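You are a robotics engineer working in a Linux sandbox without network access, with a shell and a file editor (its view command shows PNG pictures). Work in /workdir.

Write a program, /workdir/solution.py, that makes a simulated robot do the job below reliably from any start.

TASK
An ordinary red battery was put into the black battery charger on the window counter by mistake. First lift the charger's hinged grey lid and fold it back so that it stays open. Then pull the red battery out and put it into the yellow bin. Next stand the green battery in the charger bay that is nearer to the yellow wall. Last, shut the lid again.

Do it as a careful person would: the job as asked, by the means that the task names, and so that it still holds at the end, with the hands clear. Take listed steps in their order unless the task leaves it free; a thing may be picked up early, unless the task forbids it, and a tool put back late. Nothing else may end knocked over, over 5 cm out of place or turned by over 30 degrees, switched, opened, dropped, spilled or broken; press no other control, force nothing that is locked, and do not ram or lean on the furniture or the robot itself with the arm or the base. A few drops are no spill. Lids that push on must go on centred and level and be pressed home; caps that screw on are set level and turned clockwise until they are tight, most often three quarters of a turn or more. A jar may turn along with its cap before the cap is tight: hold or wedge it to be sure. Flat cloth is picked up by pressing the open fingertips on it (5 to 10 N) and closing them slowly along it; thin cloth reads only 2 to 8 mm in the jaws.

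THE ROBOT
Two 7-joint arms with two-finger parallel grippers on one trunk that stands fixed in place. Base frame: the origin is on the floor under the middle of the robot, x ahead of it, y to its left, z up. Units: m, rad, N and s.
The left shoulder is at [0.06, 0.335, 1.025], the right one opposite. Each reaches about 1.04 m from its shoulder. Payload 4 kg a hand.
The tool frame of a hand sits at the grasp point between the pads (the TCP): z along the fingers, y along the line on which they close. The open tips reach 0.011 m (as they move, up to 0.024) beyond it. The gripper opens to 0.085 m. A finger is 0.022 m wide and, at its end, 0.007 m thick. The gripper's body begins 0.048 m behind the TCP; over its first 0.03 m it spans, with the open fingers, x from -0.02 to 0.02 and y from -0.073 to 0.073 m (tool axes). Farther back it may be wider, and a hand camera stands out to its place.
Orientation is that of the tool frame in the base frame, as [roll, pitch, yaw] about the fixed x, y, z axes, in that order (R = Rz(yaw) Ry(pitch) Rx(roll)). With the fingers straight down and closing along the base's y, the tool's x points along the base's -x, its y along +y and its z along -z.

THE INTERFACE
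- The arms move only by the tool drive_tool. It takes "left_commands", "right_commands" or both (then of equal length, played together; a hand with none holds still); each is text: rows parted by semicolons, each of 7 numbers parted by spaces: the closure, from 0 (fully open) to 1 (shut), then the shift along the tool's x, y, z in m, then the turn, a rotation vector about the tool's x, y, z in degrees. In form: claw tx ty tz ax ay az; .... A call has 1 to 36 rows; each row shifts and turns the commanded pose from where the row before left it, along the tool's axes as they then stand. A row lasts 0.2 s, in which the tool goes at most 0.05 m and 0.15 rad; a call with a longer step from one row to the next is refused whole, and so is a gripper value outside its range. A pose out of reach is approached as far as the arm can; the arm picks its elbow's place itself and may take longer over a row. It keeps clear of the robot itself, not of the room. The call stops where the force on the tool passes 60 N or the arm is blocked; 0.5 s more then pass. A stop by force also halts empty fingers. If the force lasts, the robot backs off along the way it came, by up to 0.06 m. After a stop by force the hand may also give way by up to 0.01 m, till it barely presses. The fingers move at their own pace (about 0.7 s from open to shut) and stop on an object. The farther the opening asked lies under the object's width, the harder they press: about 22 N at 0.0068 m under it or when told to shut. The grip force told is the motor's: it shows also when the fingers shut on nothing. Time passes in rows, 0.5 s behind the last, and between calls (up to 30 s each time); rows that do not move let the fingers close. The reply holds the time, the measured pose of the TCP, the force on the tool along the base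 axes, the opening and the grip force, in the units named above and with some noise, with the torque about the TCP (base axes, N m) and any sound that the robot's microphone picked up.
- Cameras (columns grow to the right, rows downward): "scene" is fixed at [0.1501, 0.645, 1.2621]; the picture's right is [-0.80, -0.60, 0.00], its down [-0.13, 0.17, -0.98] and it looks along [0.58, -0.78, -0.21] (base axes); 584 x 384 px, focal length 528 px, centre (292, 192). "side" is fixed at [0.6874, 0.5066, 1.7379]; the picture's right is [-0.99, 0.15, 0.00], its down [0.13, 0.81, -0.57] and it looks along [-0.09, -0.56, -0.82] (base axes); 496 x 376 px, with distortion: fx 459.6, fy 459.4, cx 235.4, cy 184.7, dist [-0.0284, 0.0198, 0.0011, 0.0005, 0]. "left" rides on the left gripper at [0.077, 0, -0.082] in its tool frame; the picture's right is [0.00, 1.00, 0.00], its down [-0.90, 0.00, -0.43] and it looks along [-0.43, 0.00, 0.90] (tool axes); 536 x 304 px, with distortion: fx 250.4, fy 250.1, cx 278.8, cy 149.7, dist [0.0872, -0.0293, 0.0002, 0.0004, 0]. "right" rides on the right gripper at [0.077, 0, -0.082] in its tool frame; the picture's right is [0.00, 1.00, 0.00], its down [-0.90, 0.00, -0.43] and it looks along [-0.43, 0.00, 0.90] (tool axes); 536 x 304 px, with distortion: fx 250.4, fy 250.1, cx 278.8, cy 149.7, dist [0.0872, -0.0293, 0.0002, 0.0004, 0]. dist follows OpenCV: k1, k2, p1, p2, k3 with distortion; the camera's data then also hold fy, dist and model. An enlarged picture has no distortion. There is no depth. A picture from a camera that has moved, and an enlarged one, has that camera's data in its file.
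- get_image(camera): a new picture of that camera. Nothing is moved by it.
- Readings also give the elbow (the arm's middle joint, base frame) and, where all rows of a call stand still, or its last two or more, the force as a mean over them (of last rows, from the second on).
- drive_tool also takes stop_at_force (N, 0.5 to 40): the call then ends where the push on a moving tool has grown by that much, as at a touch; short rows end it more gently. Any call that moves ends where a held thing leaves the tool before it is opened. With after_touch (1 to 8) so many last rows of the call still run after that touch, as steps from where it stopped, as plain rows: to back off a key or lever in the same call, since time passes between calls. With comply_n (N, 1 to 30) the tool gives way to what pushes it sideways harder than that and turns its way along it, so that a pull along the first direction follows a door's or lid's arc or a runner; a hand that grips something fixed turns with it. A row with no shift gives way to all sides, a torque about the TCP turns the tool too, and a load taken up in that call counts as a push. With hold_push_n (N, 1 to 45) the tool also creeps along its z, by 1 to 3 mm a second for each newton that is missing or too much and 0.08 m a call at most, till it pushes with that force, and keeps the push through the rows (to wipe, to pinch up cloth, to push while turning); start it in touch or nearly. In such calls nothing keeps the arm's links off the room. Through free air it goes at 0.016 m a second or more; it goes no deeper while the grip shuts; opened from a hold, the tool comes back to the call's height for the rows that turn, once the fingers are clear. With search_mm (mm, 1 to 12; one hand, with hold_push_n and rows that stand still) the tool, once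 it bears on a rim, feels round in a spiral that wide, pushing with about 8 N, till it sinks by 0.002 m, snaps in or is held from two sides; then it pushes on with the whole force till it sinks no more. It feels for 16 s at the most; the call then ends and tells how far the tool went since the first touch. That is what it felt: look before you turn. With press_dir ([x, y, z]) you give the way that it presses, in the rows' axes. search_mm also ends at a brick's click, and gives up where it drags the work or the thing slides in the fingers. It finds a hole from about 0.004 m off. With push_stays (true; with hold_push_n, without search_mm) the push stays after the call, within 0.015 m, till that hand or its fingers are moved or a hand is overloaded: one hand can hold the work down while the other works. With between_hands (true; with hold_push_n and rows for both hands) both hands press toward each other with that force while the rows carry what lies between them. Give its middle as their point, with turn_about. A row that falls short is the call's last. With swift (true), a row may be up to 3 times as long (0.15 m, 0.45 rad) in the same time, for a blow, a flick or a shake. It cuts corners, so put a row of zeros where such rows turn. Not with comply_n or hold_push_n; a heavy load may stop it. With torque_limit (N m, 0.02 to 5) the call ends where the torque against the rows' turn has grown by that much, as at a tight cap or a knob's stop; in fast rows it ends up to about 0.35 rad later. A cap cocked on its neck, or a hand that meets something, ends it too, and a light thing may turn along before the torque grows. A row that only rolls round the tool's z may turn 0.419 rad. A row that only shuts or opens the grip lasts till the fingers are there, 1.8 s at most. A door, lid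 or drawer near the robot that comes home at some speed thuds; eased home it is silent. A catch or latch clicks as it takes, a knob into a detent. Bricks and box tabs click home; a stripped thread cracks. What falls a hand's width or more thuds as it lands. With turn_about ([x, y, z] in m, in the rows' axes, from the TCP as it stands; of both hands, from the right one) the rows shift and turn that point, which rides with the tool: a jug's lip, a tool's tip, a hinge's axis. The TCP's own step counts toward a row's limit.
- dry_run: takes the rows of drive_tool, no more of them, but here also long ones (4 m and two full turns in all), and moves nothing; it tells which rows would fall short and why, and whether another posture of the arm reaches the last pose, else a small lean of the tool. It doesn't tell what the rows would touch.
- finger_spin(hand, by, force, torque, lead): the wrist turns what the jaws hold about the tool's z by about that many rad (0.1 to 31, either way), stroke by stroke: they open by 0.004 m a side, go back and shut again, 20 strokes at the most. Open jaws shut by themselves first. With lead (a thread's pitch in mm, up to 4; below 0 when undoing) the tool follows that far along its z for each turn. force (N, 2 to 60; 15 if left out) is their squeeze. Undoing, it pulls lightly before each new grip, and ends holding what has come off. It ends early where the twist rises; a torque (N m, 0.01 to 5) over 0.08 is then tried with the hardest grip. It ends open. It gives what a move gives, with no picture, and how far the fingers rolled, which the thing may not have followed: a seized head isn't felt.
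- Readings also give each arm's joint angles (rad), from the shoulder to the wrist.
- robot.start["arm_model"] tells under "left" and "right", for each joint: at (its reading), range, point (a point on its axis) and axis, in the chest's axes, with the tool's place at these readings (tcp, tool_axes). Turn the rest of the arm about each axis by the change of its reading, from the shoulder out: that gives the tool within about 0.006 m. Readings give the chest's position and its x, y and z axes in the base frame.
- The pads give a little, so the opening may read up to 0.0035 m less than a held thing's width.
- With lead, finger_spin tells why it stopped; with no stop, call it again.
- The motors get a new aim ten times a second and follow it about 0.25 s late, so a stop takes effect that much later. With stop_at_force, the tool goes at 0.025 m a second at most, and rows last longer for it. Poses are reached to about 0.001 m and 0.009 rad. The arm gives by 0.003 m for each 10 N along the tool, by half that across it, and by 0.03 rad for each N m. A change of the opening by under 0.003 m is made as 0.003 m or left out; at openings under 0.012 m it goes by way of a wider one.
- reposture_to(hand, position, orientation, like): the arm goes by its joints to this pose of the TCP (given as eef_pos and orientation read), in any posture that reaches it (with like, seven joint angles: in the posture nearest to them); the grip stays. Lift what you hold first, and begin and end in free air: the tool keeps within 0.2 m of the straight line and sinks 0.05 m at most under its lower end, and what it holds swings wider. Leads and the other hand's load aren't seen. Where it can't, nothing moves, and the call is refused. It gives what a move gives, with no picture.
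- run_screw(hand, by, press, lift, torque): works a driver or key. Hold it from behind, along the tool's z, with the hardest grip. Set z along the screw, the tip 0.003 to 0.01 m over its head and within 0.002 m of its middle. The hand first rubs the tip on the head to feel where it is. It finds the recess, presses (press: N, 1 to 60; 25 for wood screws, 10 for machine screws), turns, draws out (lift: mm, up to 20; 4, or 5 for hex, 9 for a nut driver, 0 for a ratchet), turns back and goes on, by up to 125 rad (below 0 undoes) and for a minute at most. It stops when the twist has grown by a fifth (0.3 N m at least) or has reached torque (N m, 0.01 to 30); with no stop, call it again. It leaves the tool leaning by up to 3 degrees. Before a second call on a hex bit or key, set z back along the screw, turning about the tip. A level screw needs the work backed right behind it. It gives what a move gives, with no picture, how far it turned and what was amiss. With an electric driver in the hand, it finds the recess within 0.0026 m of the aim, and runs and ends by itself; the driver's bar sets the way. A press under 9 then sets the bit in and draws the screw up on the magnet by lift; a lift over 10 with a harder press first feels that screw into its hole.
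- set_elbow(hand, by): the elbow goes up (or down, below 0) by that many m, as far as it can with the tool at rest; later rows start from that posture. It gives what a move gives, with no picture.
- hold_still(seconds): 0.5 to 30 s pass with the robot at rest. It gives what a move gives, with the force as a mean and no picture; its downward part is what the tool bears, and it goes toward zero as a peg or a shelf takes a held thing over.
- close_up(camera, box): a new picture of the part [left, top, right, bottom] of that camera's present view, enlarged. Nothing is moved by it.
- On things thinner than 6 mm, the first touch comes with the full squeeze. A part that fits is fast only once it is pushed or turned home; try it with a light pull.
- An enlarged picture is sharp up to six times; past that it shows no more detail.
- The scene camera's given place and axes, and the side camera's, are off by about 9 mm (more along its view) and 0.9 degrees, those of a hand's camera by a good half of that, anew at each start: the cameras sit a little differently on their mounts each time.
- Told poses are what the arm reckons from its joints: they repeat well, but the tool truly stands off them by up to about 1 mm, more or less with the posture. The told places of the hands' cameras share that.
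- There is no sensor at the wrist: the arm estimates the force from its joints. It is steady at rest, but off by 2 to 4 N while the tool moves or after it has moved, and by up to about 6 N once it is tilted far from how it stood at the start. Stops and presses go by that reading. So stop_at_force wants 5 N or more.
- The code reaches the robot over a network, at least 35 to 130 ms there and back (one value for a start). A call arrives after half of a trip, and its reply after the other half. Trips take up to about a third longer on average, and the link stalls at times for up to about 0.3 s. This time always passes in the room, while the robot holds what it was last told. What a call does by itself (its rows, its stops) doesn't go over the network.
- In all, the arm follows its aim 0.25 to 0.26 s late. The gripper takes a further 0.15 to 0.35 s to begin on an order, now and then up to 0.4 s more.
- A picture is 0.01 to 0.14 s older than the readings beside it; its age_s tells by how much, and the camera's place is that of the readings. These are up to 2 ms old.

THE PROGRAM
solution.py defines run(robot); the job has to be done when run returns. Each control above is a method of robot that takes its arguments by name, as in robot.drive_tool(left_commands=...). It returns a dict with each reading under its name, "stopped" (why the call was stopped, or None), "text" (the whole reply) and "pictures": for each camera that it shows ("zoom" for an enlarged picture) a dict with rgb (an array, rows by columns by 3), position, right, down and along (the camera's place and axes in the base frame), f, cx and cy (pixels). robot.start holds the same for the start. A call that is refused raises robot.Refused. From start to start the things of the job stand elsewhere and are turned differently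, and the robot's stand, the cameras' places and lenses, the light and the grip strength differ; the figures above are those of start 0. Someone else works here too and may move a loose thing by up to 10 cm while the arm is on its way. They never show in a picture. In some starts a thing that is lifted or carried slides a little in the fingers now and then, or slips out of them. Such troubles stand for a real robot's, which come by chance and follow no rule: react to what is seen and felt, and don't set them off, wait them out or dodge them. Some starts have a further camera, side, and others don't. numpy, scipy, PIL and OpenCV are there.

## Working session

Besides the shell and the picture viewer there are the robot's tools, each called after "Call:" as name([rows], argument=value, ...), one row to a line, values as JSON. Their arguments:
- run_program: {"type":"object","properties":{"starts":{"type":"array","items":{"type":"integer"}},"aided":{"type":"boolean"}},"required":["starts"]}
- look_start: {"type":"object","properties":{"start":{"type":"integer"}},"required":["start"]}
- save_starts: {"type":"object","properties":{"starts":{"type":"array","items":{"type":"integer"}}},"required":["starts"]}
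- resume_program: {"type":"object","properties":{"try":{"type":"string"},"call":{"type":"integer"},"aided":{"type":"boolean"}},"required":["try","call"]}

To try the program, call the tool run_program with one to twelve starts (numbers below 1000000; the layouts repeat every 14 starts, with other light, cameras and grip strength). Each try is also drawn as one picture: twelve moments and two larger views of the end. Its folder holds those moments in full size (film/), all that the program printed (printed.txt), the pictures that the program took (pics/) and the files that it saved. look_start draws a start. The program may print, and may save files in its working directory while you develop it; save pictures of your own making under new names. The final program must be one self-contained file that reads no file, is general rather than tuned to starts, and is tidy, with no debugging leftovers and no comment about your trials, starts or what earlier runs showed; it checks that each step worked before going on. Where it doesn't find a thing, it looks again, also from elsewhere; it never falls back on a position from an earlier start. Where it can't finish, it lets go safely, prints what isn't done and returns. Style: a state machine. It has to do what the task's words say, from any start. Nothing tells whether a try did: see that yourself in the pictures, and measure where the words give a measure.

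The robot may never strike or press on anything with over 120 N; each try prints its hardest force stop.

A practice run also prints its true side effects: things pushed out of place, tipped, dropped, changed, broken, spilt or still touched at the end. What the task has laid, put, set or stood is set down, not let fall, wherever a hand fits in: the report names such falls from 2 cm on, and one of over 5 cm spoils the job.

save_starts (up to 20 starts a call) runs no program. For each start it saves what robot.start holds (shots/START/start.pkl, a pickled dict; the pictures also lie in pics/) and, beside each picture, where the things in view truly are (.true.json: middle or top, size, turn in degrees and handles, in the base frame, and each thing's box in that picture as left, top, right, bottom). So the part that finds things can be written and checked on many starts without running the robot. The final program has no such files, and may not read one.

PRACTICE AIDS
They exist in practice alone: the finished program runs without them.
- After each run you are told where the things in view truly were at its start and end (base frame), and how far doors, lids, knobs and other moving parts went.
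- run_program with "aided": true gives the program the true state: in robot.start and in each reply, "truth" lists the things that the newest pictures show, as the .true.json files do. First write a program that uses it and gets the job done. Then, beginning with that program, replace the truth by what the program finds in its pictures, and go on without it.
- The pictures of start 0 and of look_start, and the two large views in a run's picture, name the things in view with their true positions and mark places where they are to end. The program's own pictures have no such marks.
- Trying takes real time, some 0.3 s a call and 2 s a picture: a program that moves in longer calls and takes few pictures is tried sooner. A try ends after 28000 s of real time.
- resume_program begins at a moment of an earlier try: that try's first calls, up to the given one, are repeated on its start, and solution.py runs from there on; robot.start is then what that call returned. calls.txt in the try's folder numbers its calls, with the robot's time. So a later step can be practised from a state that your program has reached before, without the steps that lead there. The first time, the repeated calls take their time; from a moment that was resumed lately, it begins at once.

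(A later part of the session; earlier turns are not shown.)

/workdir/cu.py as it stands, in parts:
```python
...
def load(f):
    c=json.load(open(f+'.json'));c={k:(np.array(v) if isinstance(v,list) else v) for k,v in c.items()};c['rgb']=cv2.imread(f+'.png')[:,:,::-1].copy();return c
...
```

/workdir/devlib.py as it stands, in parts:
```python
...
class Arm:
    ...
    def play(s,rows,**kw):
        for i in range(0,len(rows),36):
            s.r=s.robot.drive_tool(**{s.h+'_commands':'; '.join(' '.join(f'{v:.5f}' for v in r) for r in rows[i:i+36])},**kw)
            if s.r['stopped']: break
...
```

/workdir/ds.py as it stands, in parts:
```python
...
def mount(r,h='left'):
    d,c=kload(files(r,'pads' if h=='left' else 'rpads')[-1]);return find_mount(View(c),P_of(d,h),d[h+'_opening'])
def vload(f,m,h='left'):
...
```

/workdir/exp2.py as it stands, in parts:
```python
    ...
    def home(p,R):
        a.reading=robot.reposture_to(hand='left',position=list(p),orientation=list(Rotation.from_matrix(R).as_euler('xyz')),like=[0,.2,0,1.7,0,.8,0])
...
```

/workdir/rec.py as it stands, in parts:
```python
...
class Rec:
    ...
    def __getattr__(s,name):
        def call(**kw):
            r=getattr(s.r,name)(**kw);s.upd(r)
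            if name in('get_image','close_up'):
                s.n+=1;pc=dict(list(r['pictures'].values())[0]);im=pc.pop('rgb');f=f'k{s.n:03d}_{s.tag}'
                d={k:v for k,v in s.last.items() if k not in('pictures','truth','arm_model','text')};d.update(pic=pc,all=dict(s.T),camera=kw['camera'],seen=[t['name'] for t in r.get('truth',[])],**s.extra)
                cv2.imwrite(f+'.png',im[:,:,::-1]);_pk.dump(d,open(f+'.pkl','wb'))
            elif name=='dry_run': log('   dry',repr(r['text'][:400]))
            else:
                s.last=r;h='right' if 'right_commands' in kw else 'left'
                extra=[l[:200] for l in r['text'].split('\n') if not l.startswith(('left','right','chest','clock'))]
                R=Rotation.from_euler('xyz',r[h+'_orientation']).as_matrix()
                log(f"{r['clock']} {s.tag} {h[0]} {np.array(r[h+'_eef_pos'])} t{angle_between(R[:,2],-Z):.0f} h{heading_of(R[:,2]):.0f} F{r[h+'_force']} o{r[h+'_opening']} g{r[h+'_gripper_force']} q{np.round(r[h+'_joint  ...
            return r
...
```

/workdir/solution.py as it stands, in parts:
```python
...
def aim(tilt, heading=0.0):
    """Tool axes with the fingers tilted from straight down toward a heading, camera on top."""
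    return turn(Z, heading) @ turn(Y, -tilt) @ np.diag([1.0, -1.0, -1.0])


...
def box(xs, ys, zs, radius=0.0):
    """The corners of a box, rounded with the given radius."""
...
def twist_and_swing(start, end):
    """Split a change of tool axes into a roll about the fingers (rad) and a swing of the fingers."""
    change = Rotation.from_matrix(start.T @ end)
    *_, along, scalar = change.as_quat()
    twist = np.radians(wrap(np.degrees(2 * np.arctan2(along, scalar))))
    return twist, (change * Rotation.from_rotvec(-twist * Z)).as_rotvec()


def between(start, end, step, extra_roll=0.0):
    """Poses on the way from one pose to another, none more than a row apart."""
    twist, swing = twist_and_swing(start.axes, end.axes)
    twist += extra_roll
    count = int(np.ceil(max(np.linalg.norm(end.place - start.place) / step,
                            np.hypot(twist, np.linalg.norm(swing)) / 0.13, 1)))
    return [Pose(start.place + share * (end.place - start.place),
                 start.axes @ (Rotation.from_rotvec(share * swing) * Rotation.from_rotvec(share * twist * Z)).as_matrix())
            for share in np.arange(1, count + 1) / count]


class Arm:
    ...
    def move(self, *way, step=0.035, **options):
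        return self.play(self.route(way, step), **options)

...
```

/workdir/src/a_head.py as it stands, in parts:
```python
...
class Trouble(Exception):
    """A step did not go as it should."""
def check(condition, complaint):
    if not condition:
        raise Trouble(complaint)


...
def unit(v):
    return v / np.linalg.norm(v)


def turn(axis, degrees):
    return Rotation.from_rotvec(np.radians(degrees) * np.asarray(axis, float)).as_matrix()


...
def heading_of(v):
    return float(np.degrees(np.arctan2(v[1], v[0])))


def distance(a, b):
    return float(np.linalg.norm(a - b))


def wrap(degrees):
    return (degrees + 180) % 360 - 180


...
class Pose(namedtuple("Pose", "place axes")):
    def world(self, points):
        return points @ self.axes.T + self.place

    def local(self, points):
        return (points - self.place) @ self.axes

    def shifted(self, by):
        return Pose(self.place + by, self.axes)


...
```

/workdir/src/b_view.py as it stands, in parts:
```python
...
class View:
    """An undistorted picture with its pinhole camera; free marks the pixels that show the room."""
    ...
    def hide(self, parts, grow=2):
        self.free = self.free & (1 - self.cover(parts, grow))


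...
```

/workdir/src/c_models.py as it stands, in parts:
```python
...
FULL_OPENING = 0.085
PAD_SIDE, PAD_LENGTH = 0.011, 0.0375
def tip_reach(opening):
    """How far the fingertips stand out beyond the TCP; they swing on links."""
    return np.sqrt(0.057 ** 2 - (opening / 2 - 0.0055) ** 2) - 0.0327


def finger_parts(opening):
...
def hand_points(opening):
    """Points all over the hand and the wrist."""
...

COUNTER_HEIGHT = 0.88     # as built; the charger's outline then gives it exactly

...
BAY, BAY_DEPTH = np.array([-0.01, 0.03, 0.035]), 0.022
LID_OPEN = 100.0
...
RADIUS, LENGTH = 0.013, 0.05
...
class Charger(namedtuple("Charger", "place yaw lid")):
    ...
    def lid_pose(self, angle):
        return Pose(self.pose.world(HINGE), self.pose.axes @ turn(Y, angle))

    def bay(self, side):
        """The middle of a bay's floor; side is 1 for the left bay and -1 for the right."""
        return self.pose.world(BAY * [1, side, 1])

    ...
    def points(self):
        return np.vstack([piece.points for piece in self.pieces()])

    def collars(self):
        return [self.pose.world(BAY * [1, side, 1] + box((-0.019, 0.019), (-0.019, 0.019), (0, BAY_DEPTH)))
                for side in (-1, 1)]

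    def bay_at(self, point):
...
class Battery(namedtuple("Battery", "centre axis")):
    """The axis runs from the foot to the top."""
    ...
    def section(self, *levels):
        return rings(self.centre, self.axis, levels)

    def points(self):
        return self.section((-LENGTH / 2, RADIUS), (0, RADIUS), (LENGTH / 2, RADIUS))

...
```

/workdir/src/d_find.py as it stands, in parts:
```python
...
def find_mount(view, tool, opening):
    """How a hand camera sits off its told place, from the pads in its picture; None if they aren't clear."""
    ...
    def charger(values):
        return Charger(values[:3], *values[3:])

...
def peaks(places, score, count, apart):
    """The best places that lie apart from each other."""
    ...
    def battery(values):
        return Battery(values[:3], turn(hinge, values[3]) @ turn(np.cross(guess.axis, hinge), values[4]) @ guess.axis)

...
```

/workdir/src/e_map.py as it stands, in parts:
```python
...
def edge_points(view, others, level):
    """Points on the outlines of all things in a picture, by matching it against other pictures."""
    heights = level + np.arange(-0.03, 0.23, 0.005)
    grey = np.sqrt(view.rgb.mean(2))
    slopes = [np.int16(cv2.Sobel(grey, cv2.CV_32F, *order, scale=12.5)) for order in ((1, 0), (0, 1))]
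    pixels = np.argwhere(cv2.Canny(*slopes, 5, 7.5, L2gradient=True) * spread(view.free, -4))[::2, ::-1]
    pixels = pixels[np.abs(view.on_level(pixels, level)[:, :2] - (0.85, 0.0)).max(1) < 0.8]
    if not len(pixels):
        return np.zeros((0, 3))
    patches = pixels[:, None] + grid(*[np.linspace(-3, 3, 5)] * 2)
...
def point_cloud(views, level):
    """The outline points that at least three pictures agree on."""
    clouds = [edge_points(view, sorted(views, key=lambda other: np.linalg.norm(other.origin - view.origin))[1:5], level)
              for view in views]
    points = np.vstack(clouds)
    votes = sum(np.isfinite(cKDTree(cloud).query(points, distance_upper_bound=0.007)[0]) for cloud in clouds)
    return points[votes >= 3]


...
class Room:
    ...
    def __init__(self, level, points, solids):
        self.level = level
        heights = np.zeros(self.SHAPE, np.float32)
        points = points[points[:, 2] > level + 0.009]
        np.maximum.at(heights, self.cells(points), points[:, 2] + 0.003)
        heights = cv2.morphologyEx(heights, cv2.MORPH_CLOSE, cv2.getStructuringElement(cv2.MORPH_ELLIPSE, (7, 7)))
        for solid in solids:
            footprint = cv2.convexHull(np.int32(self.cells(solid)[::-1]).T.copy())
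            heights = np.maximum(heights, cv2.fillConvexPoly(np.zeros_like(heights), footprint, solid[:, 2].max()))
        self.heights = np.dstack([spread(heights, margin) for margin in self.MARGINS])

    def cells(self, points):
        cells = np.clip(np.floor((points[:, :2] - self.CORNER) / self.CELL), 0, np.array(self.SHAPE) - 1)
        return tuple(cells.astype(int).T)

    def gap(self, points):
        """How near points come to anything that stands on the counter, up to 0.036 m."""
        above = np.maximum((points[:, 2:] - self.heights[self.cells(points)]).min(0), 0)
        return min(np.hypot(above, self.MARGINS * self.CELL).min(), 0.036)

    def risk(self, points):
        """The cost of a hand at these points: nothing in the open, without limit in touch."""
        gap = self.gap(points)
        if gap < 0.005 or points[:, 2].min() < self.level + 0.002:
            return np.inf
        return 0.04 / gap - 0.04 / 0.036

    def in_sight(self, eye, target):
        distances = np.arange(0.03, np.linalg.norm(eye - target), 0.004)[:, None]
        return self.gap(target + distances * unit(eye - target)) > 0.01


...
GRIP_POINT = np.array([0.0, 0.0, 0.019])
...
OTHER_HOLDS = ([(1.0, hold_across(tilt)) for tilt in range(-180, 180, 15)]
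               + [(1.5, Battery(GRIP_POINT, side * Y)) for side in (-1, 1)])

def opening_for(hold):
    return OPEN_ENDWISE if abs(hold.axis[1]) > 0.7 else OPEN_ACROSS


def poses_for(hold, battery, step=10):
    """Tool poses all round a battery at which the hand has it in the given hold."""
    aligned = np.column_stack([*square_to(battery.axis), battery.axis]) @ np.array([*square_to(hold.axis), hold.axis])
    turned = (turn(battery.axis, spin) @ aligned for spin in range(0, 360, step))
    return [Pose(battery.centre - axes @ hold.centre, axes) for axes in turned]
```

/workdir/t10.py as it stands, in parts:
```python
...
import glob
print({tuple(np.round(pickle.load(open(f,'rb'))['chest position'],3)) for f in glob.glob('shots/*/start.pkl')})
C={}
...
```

```bash
cd /workdir && cat > src/f_arm.py <<'EOF'


# ---------------------------------------------------------------- an arm with its camera

REACH, WRIST = 0.72, 0.3095     # from the shoulder to the wrist at most, and from there to the TCP
EASY_POSTURE = [0.0, 0.2, 0.0, 1.7, 0.0, 0.8, 0.0]
LOW_ELBOW = 1.12
HOVER = 0.05 * Z
TOUCH = 6.0

Grasp = namedtuple("Grasp", "cost hold pose")


def twist_and_swing(start, end):
    """Split a change of tool axes into a roll about the fingers (rad) and a swing of the fingers."""
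    change = Rotation.from_matrix(start.T @ end)
    *_, along, scalar = change.as_quat()
    twist = np.radians(wrap(np.degrees(2 * np.arctan2(along, scalar))))
    return twist, (change * Rotation.from_rotvec(-twist * Z)).as_rotvec()


def between(start, end, step, extra_roll=0.0):
    """Poses on the way from one pose to another, none more than a row apart."""
    twist, swing = twist_and_swing(start.axes, end.axes)
    twist += extra_roll
    count = int(np.ceil(max(distance(start.place, end.place) / step, np.hypot(twist, np.linalg.norm(swing)) / 0.13, 1)))
    return [Pose(start.place + share * (end.place - start.place),
                 start.axes @ (Rotation.from_rotvec(share * swing) * Rotation.from_rotvec(share * twist * Z)).as_matrix())
            for share in np.arange(1, count + 1) / count]


def turn_between(a, b):
    return float(np.degrees(Rotation.from_matrix(a.T @ b).magnitude()))


class Arm:
    def __init__(self, robot, side, home):
        self.robot, self.side, self.home, self.reading = robot, side, home, robot.start
        self.shoulder = np.array(robot.start["chest position"]) + [0.06, 0.335 if side == "left" else -0.335, 0]
        self.claw, self.mount = 0.0, np.zeros(6)
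        self.load = None    # the battery in the fingers, in the tool frame
        self.lens = View(robot.start["pictures"][side])
        self.camera = Pose(self.pose.local(self.lens.origin), self.pose.axes.T @ self.lens.axes)

    @property
    def pose(self):
        return Pose(np.array(self.reading[self.side + "_eef_pos"], float),
                    Rotation.from_euler("xyz", self.reading[self.side + "_orientation"]).as_matrix())

    @property
    def opening(self):
        return max(self.reading[self.side + "_opening"], 0.0)

    @property
    def body(self):
        """Points all over the hand and its load, in the tool frame."""
        hand = hand_points(round(self.opening, 2))
        return hand if self.load is None else np.vstack([hand, self.load.points()])

    @property
    def has_lost_load(self):
        return self.load is not None and self.opening < RADIUS

    # Moving

    def commands(self, poses):
        rows = []
        for before, after in zip([self.pose] + poses, poses):
            spin = Rotation.from_matrix(before.axes.T @ after.axes).as_rotvec(degrees=True)
            rows.append(" ".join(f"{v:.5f}" for v in (self.claw, *before.local(after.place), *spin)))
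        return {self.side + "_commands": "; ".join(rows)}

    def drive(self, way, step=0.035, **options):
        """Drive through the poses of a way, till its end or till the robot stops."""
        poses = [self.pose]
        for goal in way:
            poses += between(poses[-1], goal, step)
        for first in range(1, len(poses), 36):
            self.reading = self.robot.drive_tool(**self.commands(poses[first:first + 36]), **options)
            check(not self.has_lost_load, "the battery slipped out of the fingers")
            if self.reading["stopped"]:
                return

    def follow(self, way, **options):
        """Drive a way and insist on arriving."""
        self.drive(way, **options)
        check(distance(self.pose.place, way[-1].place) < 0.005 and turn_between(self.pose.axes, way[-1].axes) < 3,
              f"the {self.side} hand did not get where it was sent")

    def settle(self, goal):
        for _ in range(3):
            if distance(self.pose.place, goal.place) > 0.0004 or turn_between(self.pose.axes, goal.axes) > 0.5:
                self.follow([goal], step=0.01)

    def grip(self, opening):
        self.claw = float(np.clip(1 - opening / FULL_OPENING, 0, 1))
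        self.drive([self.pose])

    # Planning

    def overreach(self, pose):
        """By how much, on the level, a pose lies beyond the arm's reach."""
        arm = pose.place - WRIST * pose.axes[:, 2] - self.shoulder
        return max(np.linalg.norm(arm[:2]) - np.sqrt(max(REACH ** 2 - arm[2] ** 2, 0)), 0)

    def drawn_in(self, pose):
        arm = pose.place - WRIST * pose.axes[:, 2] - self.shoulder
        return pose.shifted(-self.overreach(pose) * unit(arm * [1, 1, 0]))

    def can_follow(self, way):
        poses = way[::-(len(way) // 36 + 1)][::-1]
        return "fall short" not in self.robot.dry_run(**self.commands(poses))["text"]

    def ladder(self, room, pose):
        """Poses that rise from a pose; they leave the upright only for the reach's sake, and only in the clear."""
        rungs, body = [pose], self.body
        while rungs[-1].place[2] < self.home.place[2] - 0.01:
            above = rungs[-1].shifted(0.015 * Z)
            if self.overreach(above) and room.gap(self.drawn_in(above).world(body)) < 0.01:
                break
            rungs.append(self.drawn_in(above))
        return rungs

    def ways(self, room, goal):
        """The lowest clear ways to a pose, up, across and down: rolling the short way round, then the long one."""
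        body, ladders = self.body, (self.ladder(room, self.pose), self.ladder(room, goal))
        twist = twist_and_swing(self.pose.axes, goal.axes)[0]
        for extra_roll in [0.0] + [-2 * np.pi * np.sign(twist)] * int(abs(twist) > 1):
            for height in np.arange(room.level, self.home.place[2] + 0.03, 0.015):
                up, down = (rungs[:max(sum(rung.place[2] <= height for rung in rungs), 1)] for rungs in ladders)
                across = [self.drawn_in(pose) for pose in between(up[-1], down[-1], 0.03, extra_roll)]
                if all(room.is_open(pose.world(body)) for pose in [up[-1]] + across):
                    yield up[1:] + across + down[::-1][1:]
                    break

    def rise(self, room):
        self.drive(self.ladder(room, self.pose), step=0.02)

    def unwind(self, room, axes):
        """Go to an easy posture over the home place, with the given tool axes."""
        self.rise(room)
        check(self.pose.place[2] > self.home.place[2] - 0.06, f"the {self.side} hand cannot rise")
        self.drive([self.drawn_in(pose) for pose in between(self.pose, Pose(self.home.place, self.pose.axes), 0.03)])
        goal = self.drawn_in(Pose(self.home.place, axes))
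        self.reading = self.robot.reposture_to(hand=self.side, position=goal.place.tolist(), like=EASY_POSTURE,
                                               orientation=Rotation.from_matrix(axes).as_euler("xyz").tolist())

    def travel(self, room, paths):
        """Go to the start of the first of these paths that the arm can follow to its end; tell which it is."""
        if self.reading[self.side + "_elbow"][2] < LOW_ELBOW:
            self.reading = self.robot.set_elbow(hand=self.side, by=0.15)
        for index, path in enumerate(paths[:4]):
            for unwound in (False, True):
                if unwound:
                    self.unwind(room, path[0].axes)
                for way in self.ways(room, path[0]):
                    if self.can_follow(way + path[1:]):
                        self.follow(way)
                        return index
        raise Trouble(f"there is no safe way for the {self.side} hand")

    def go_home(self, room):
        self.travel(room, [[self.home]])

    def grasps(self, room, battery, holds, heading=None):
        """The safe tool poses that have a battery in one of the holds, the best first."""
        easy = aim(45, heading_of(battery.centre - self.shoulder) if heading is None else heading)
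        found = []
        for penalty, hold in holds:
            for pose in poses_for(hold, battery):
                if pose.axes[2, 2] < -0.4 and not self.overreach(pose.shifted(HOVER)):
                    cost = (penalty + room.risk(pose.world(hand_points(opening_for(hold))))
                            + turn_between(easy, pose.axes) / 60 + 2 * abs(pose.axes[2, 1]))
                    found += [Grasp(cost, hold, pose)] * int(np.isfinite(cost))
        return sorted(found, key=lambda grasp: grasp.cost)

    def viewpoints(self, room, target, tilt, heading, span=0.3, clear_from=0.03):
        """Safe tool poses that show a target from about this tilt and heading, the nearest to them first."""
        sight, body = self.camera.world(span * unit(Z - 0.17 * Y)), self.body
        angles = sorted(itertools.product(range(10, 61, 5), range(-70, 71, 10)),
                        key=lambda angles: np.hypot((angles[0] - tilt) * 1.5, angles[1] - heading))
        poses = (Pose(target - aim(*pair) @ sight, aim(*pair)) for pair in angles)
        return [pose for pose in poses if not self.overreach(pose) and room.is_open(pose.world(body))
                and room.in_sight(pose.world(self.camera.place), target, clear_from)]

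    # Seeing

    def blind_spots(self):
        """The convex parts that hide the room: the fingers, and the load with some play."""
        parts = finger_parts(self.opening)
        if self.load is not None:
            parts.append(self.load.section(*((along * (LENGTH / 2 + 0.003), RADIUS + 0.003) for along in (-1, 1))))
        return [self.pose.world(part) for part in parts]

    def picture(self, points=None):
        """A picture from the hand's camera, enlarged round the points if any are given."""
        if points is None:
            return self.robot.get_image(camera=self.side)["pictures"][self.side]
        seen = self.camera.local(self.pose.local(points))
        seen = Rotation.from_rotvec(self.mount[3:]).inv().apply(seen - self.mount[:3])
        pixels = self.lens.centre + self.lens.f * seen[:, :2] / np.maximum(seen[:, 2:], 0.01)
        size = np.array(self.lens.free.shape[::-1])
        half = size / 2 * np.clip((1.15 * np.ptp(pixels, axis=0) / size).max(), 1 / 6, 1)
        middle = np.clip((pixels.min(0) + pixels.max(0)) / 2, half, size - half)
        frame = [int(round(v)) for v in (*(middle - half), *(middle + half))]
        return self.robot.close_up(camera=self.side, box=frame)["pictures"]["zoom"]

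    def look(self, points=None, hidden=None):
        view = View(self.picture(points), self.mount)
        view.hide(self.blind_spots() if hidden is None else hidden, int(0.013 * view.f))
        return view

    def calibrate(self):
        """Learn how the camera really sits from its view of the pads, against several backgrounds if need be."""
        for opening, tilt in ((0.04, 0), (0.05, -15), (0.034, 15)):
            self.claw = 1 - opening / FULL_OPENING
            self.follow([Pose(self.home.place, self.home.axes @ turn(Y, tilt))] * 4)
            pads = self.pose.world(box((PAD_SIDE, PAD_SIDE), (-0.036, 0.036), (-0.025, 0.03)))
            mount = find_mount(View(self.picture(pads)), self.pose, self.opening)
            if mount is not None:
                self.mount = mount
                return
        raise Trouble(f"the {self.side} camera does not show the fingers clearly")
EOF
python3 - <<'EOF'
import re
p='/workdir/src/e_map.py';s=open(p).read()
s=s.replace('''    """The outline points that at least three pictures agree on."""''','''    """The outline points that at least three pictures agree on, without stray specks."""''')
s=s.replace('''    return points[votes >= 3]
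''','''    points = points[votes >= 3]
    return points[cKDTree(points).query_ball_point(points, 0.015, return_length=True) >= 18]
''')
s=s.replace("np.maximum.at(heights, self.cells(points), points[:, 2] + 0.003)","np.maximum.at(heights, self.cells(points), points[:, 2] + 0.002 + 0.05 * (points[:, 2] - level))")
s=s.replace('''    def in_sight(self, eye, target):
        distances = np.arange(0.03, np.linalg.norm(eye - target), 0.004)[:, None]
''','''    def is_open(self, points):
        """Whether there is enough room round these points for a fast move."""
        return points[:, 2].min() > self.level + 0.06 and self.gap(points) >= 0.03

    def in_sight(self, eye, target, clear_from):
        distances = np.arange(clear_from, distance(eye, target), 0.004)[:, None]
''')
s=s.replace('''               + [(1.5, Battery(GRIP_POINT, side * Y)) for side in (-1, 1)])''','''               + [(1.5, Battery(GRIP_POINT + aside * X, side * Y)) for side in (-1, 1) for aside in (-0.006, 0, 0.006)])''')
s+='''

def resting_poses(place):
    """A battery on the counter at this place: upright, or lying with its foot away from the robot."""
    return [Battery(place + LENGTH / 2 * Z, Z)] + [Battery(place + RADIUS * Z, turn(Z, heading) @ -X)
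                                                   for heading in range(-90, 91, 45)]


# ---------------------------------------------------------------- ways to work the lid with shut fingers

def lifting_path(charger, axes):
    """In under the tab, up along the lid's arc with the upper corner of the fingertips, and back."""
    corner, back = np.array([PAD_SIDE, 0, tip_reach(0)]), -0.05 * axes[:, 2]

    def under(angle, gap=0.0):
        return Pose(charger.lid_pose(angle).world(np.array([-0.102, 0, -0.007 - gap])) - axes @ corner, axes)

    start = max(charger.lid - 3, 0)
    entry, arc = under(start, 0.012), [under(angle) for angle in np.linspace(start, LID_OPEN - 1, 20)]
    return [entry.shifted(back), entry, *arc, arc[-1].shifted(back)]


def shutting_path(charger, axes):
    """Over the tab, then down along the lid's arc with the underside of the fingers; the last step presses it home."""
    corner = np.array([-PAD_SIDE, 0, tip_reach(0)])

    def over(angle):
        lid = charger.lid_pose(angle)
        overhang = 0.025 * max(axes[:, 2], lid.axes[:, 0], key=lambda direction: direction[2])
        return Pose(lid.world(np.array([-0.1125, 0, 0])) + overhang - axes @ corner, axes)

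    arc = [over(angle) for angle in np.linspace(max(charger.lid - 2, 6), 6, 20)]
    return [over(charger.lid).shifted(0.015 * Z), *arc, over(-3)]
'''
s=s.replace('''    def in_sight(''','''    def free_places(self, places, count):
        """Those of the places that lie farthest from everything."""
        clearance = self.CELL * cv2.distanceTransform(np.uint8(self.heights[..., 0] == 0), cv2.DIST_L2, 5)
        score = np.minimum(clearance[self.cells(places)], 0.07) - 0.1 * np.linalg.norm(places - places.mean(0), axis=1)
        return peaks(places, np.where(clearance[self.cells(places)] > 0.04, score, -np.inf), count, 0.07)

    def in_sight(''')
open(p,'w').write(s)
p='/workdir/src/c_models.py';s=open(p).read()
s=s.replace("COUNTER_HEIGHT = 0.88     # as built; the charger's outline then gives it exactly","COUNTER_HEIGHT = 0.88     # as built; the survey corrects it if the charger clearly stands higher or lower")
s=s.replace('''    def collars(self):
        return [self.pose.world(BAY * [1, side, 1] + box((-0.019, 0.019), (-0.019, 0.019), (0, BAY_DEPTH)))
                for side in (-1, 1)]
''','''    def seat(self, side):
        """A battery as it stands in a bay."""
        return Battery(self.bay(side) + LENGTH / 2 * Z, Z)

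    def filled_bays(self):
        return [self.pose.world(BAY * [1, side, 1] + box((-0.019, 0.019), (-0.019, 0.019), (0, height)))
                for side in (-1, 1) for height in (BAY_DEPTH,)] + [self.seat(side).points() for side in (-1, 1)]
''')
open(p,'w').write(s)
EOF
grep -n "bay_at\|collars" -r src *.py | head
```

```text
src/c_models.py:104:    def bay_at(self, point):
```

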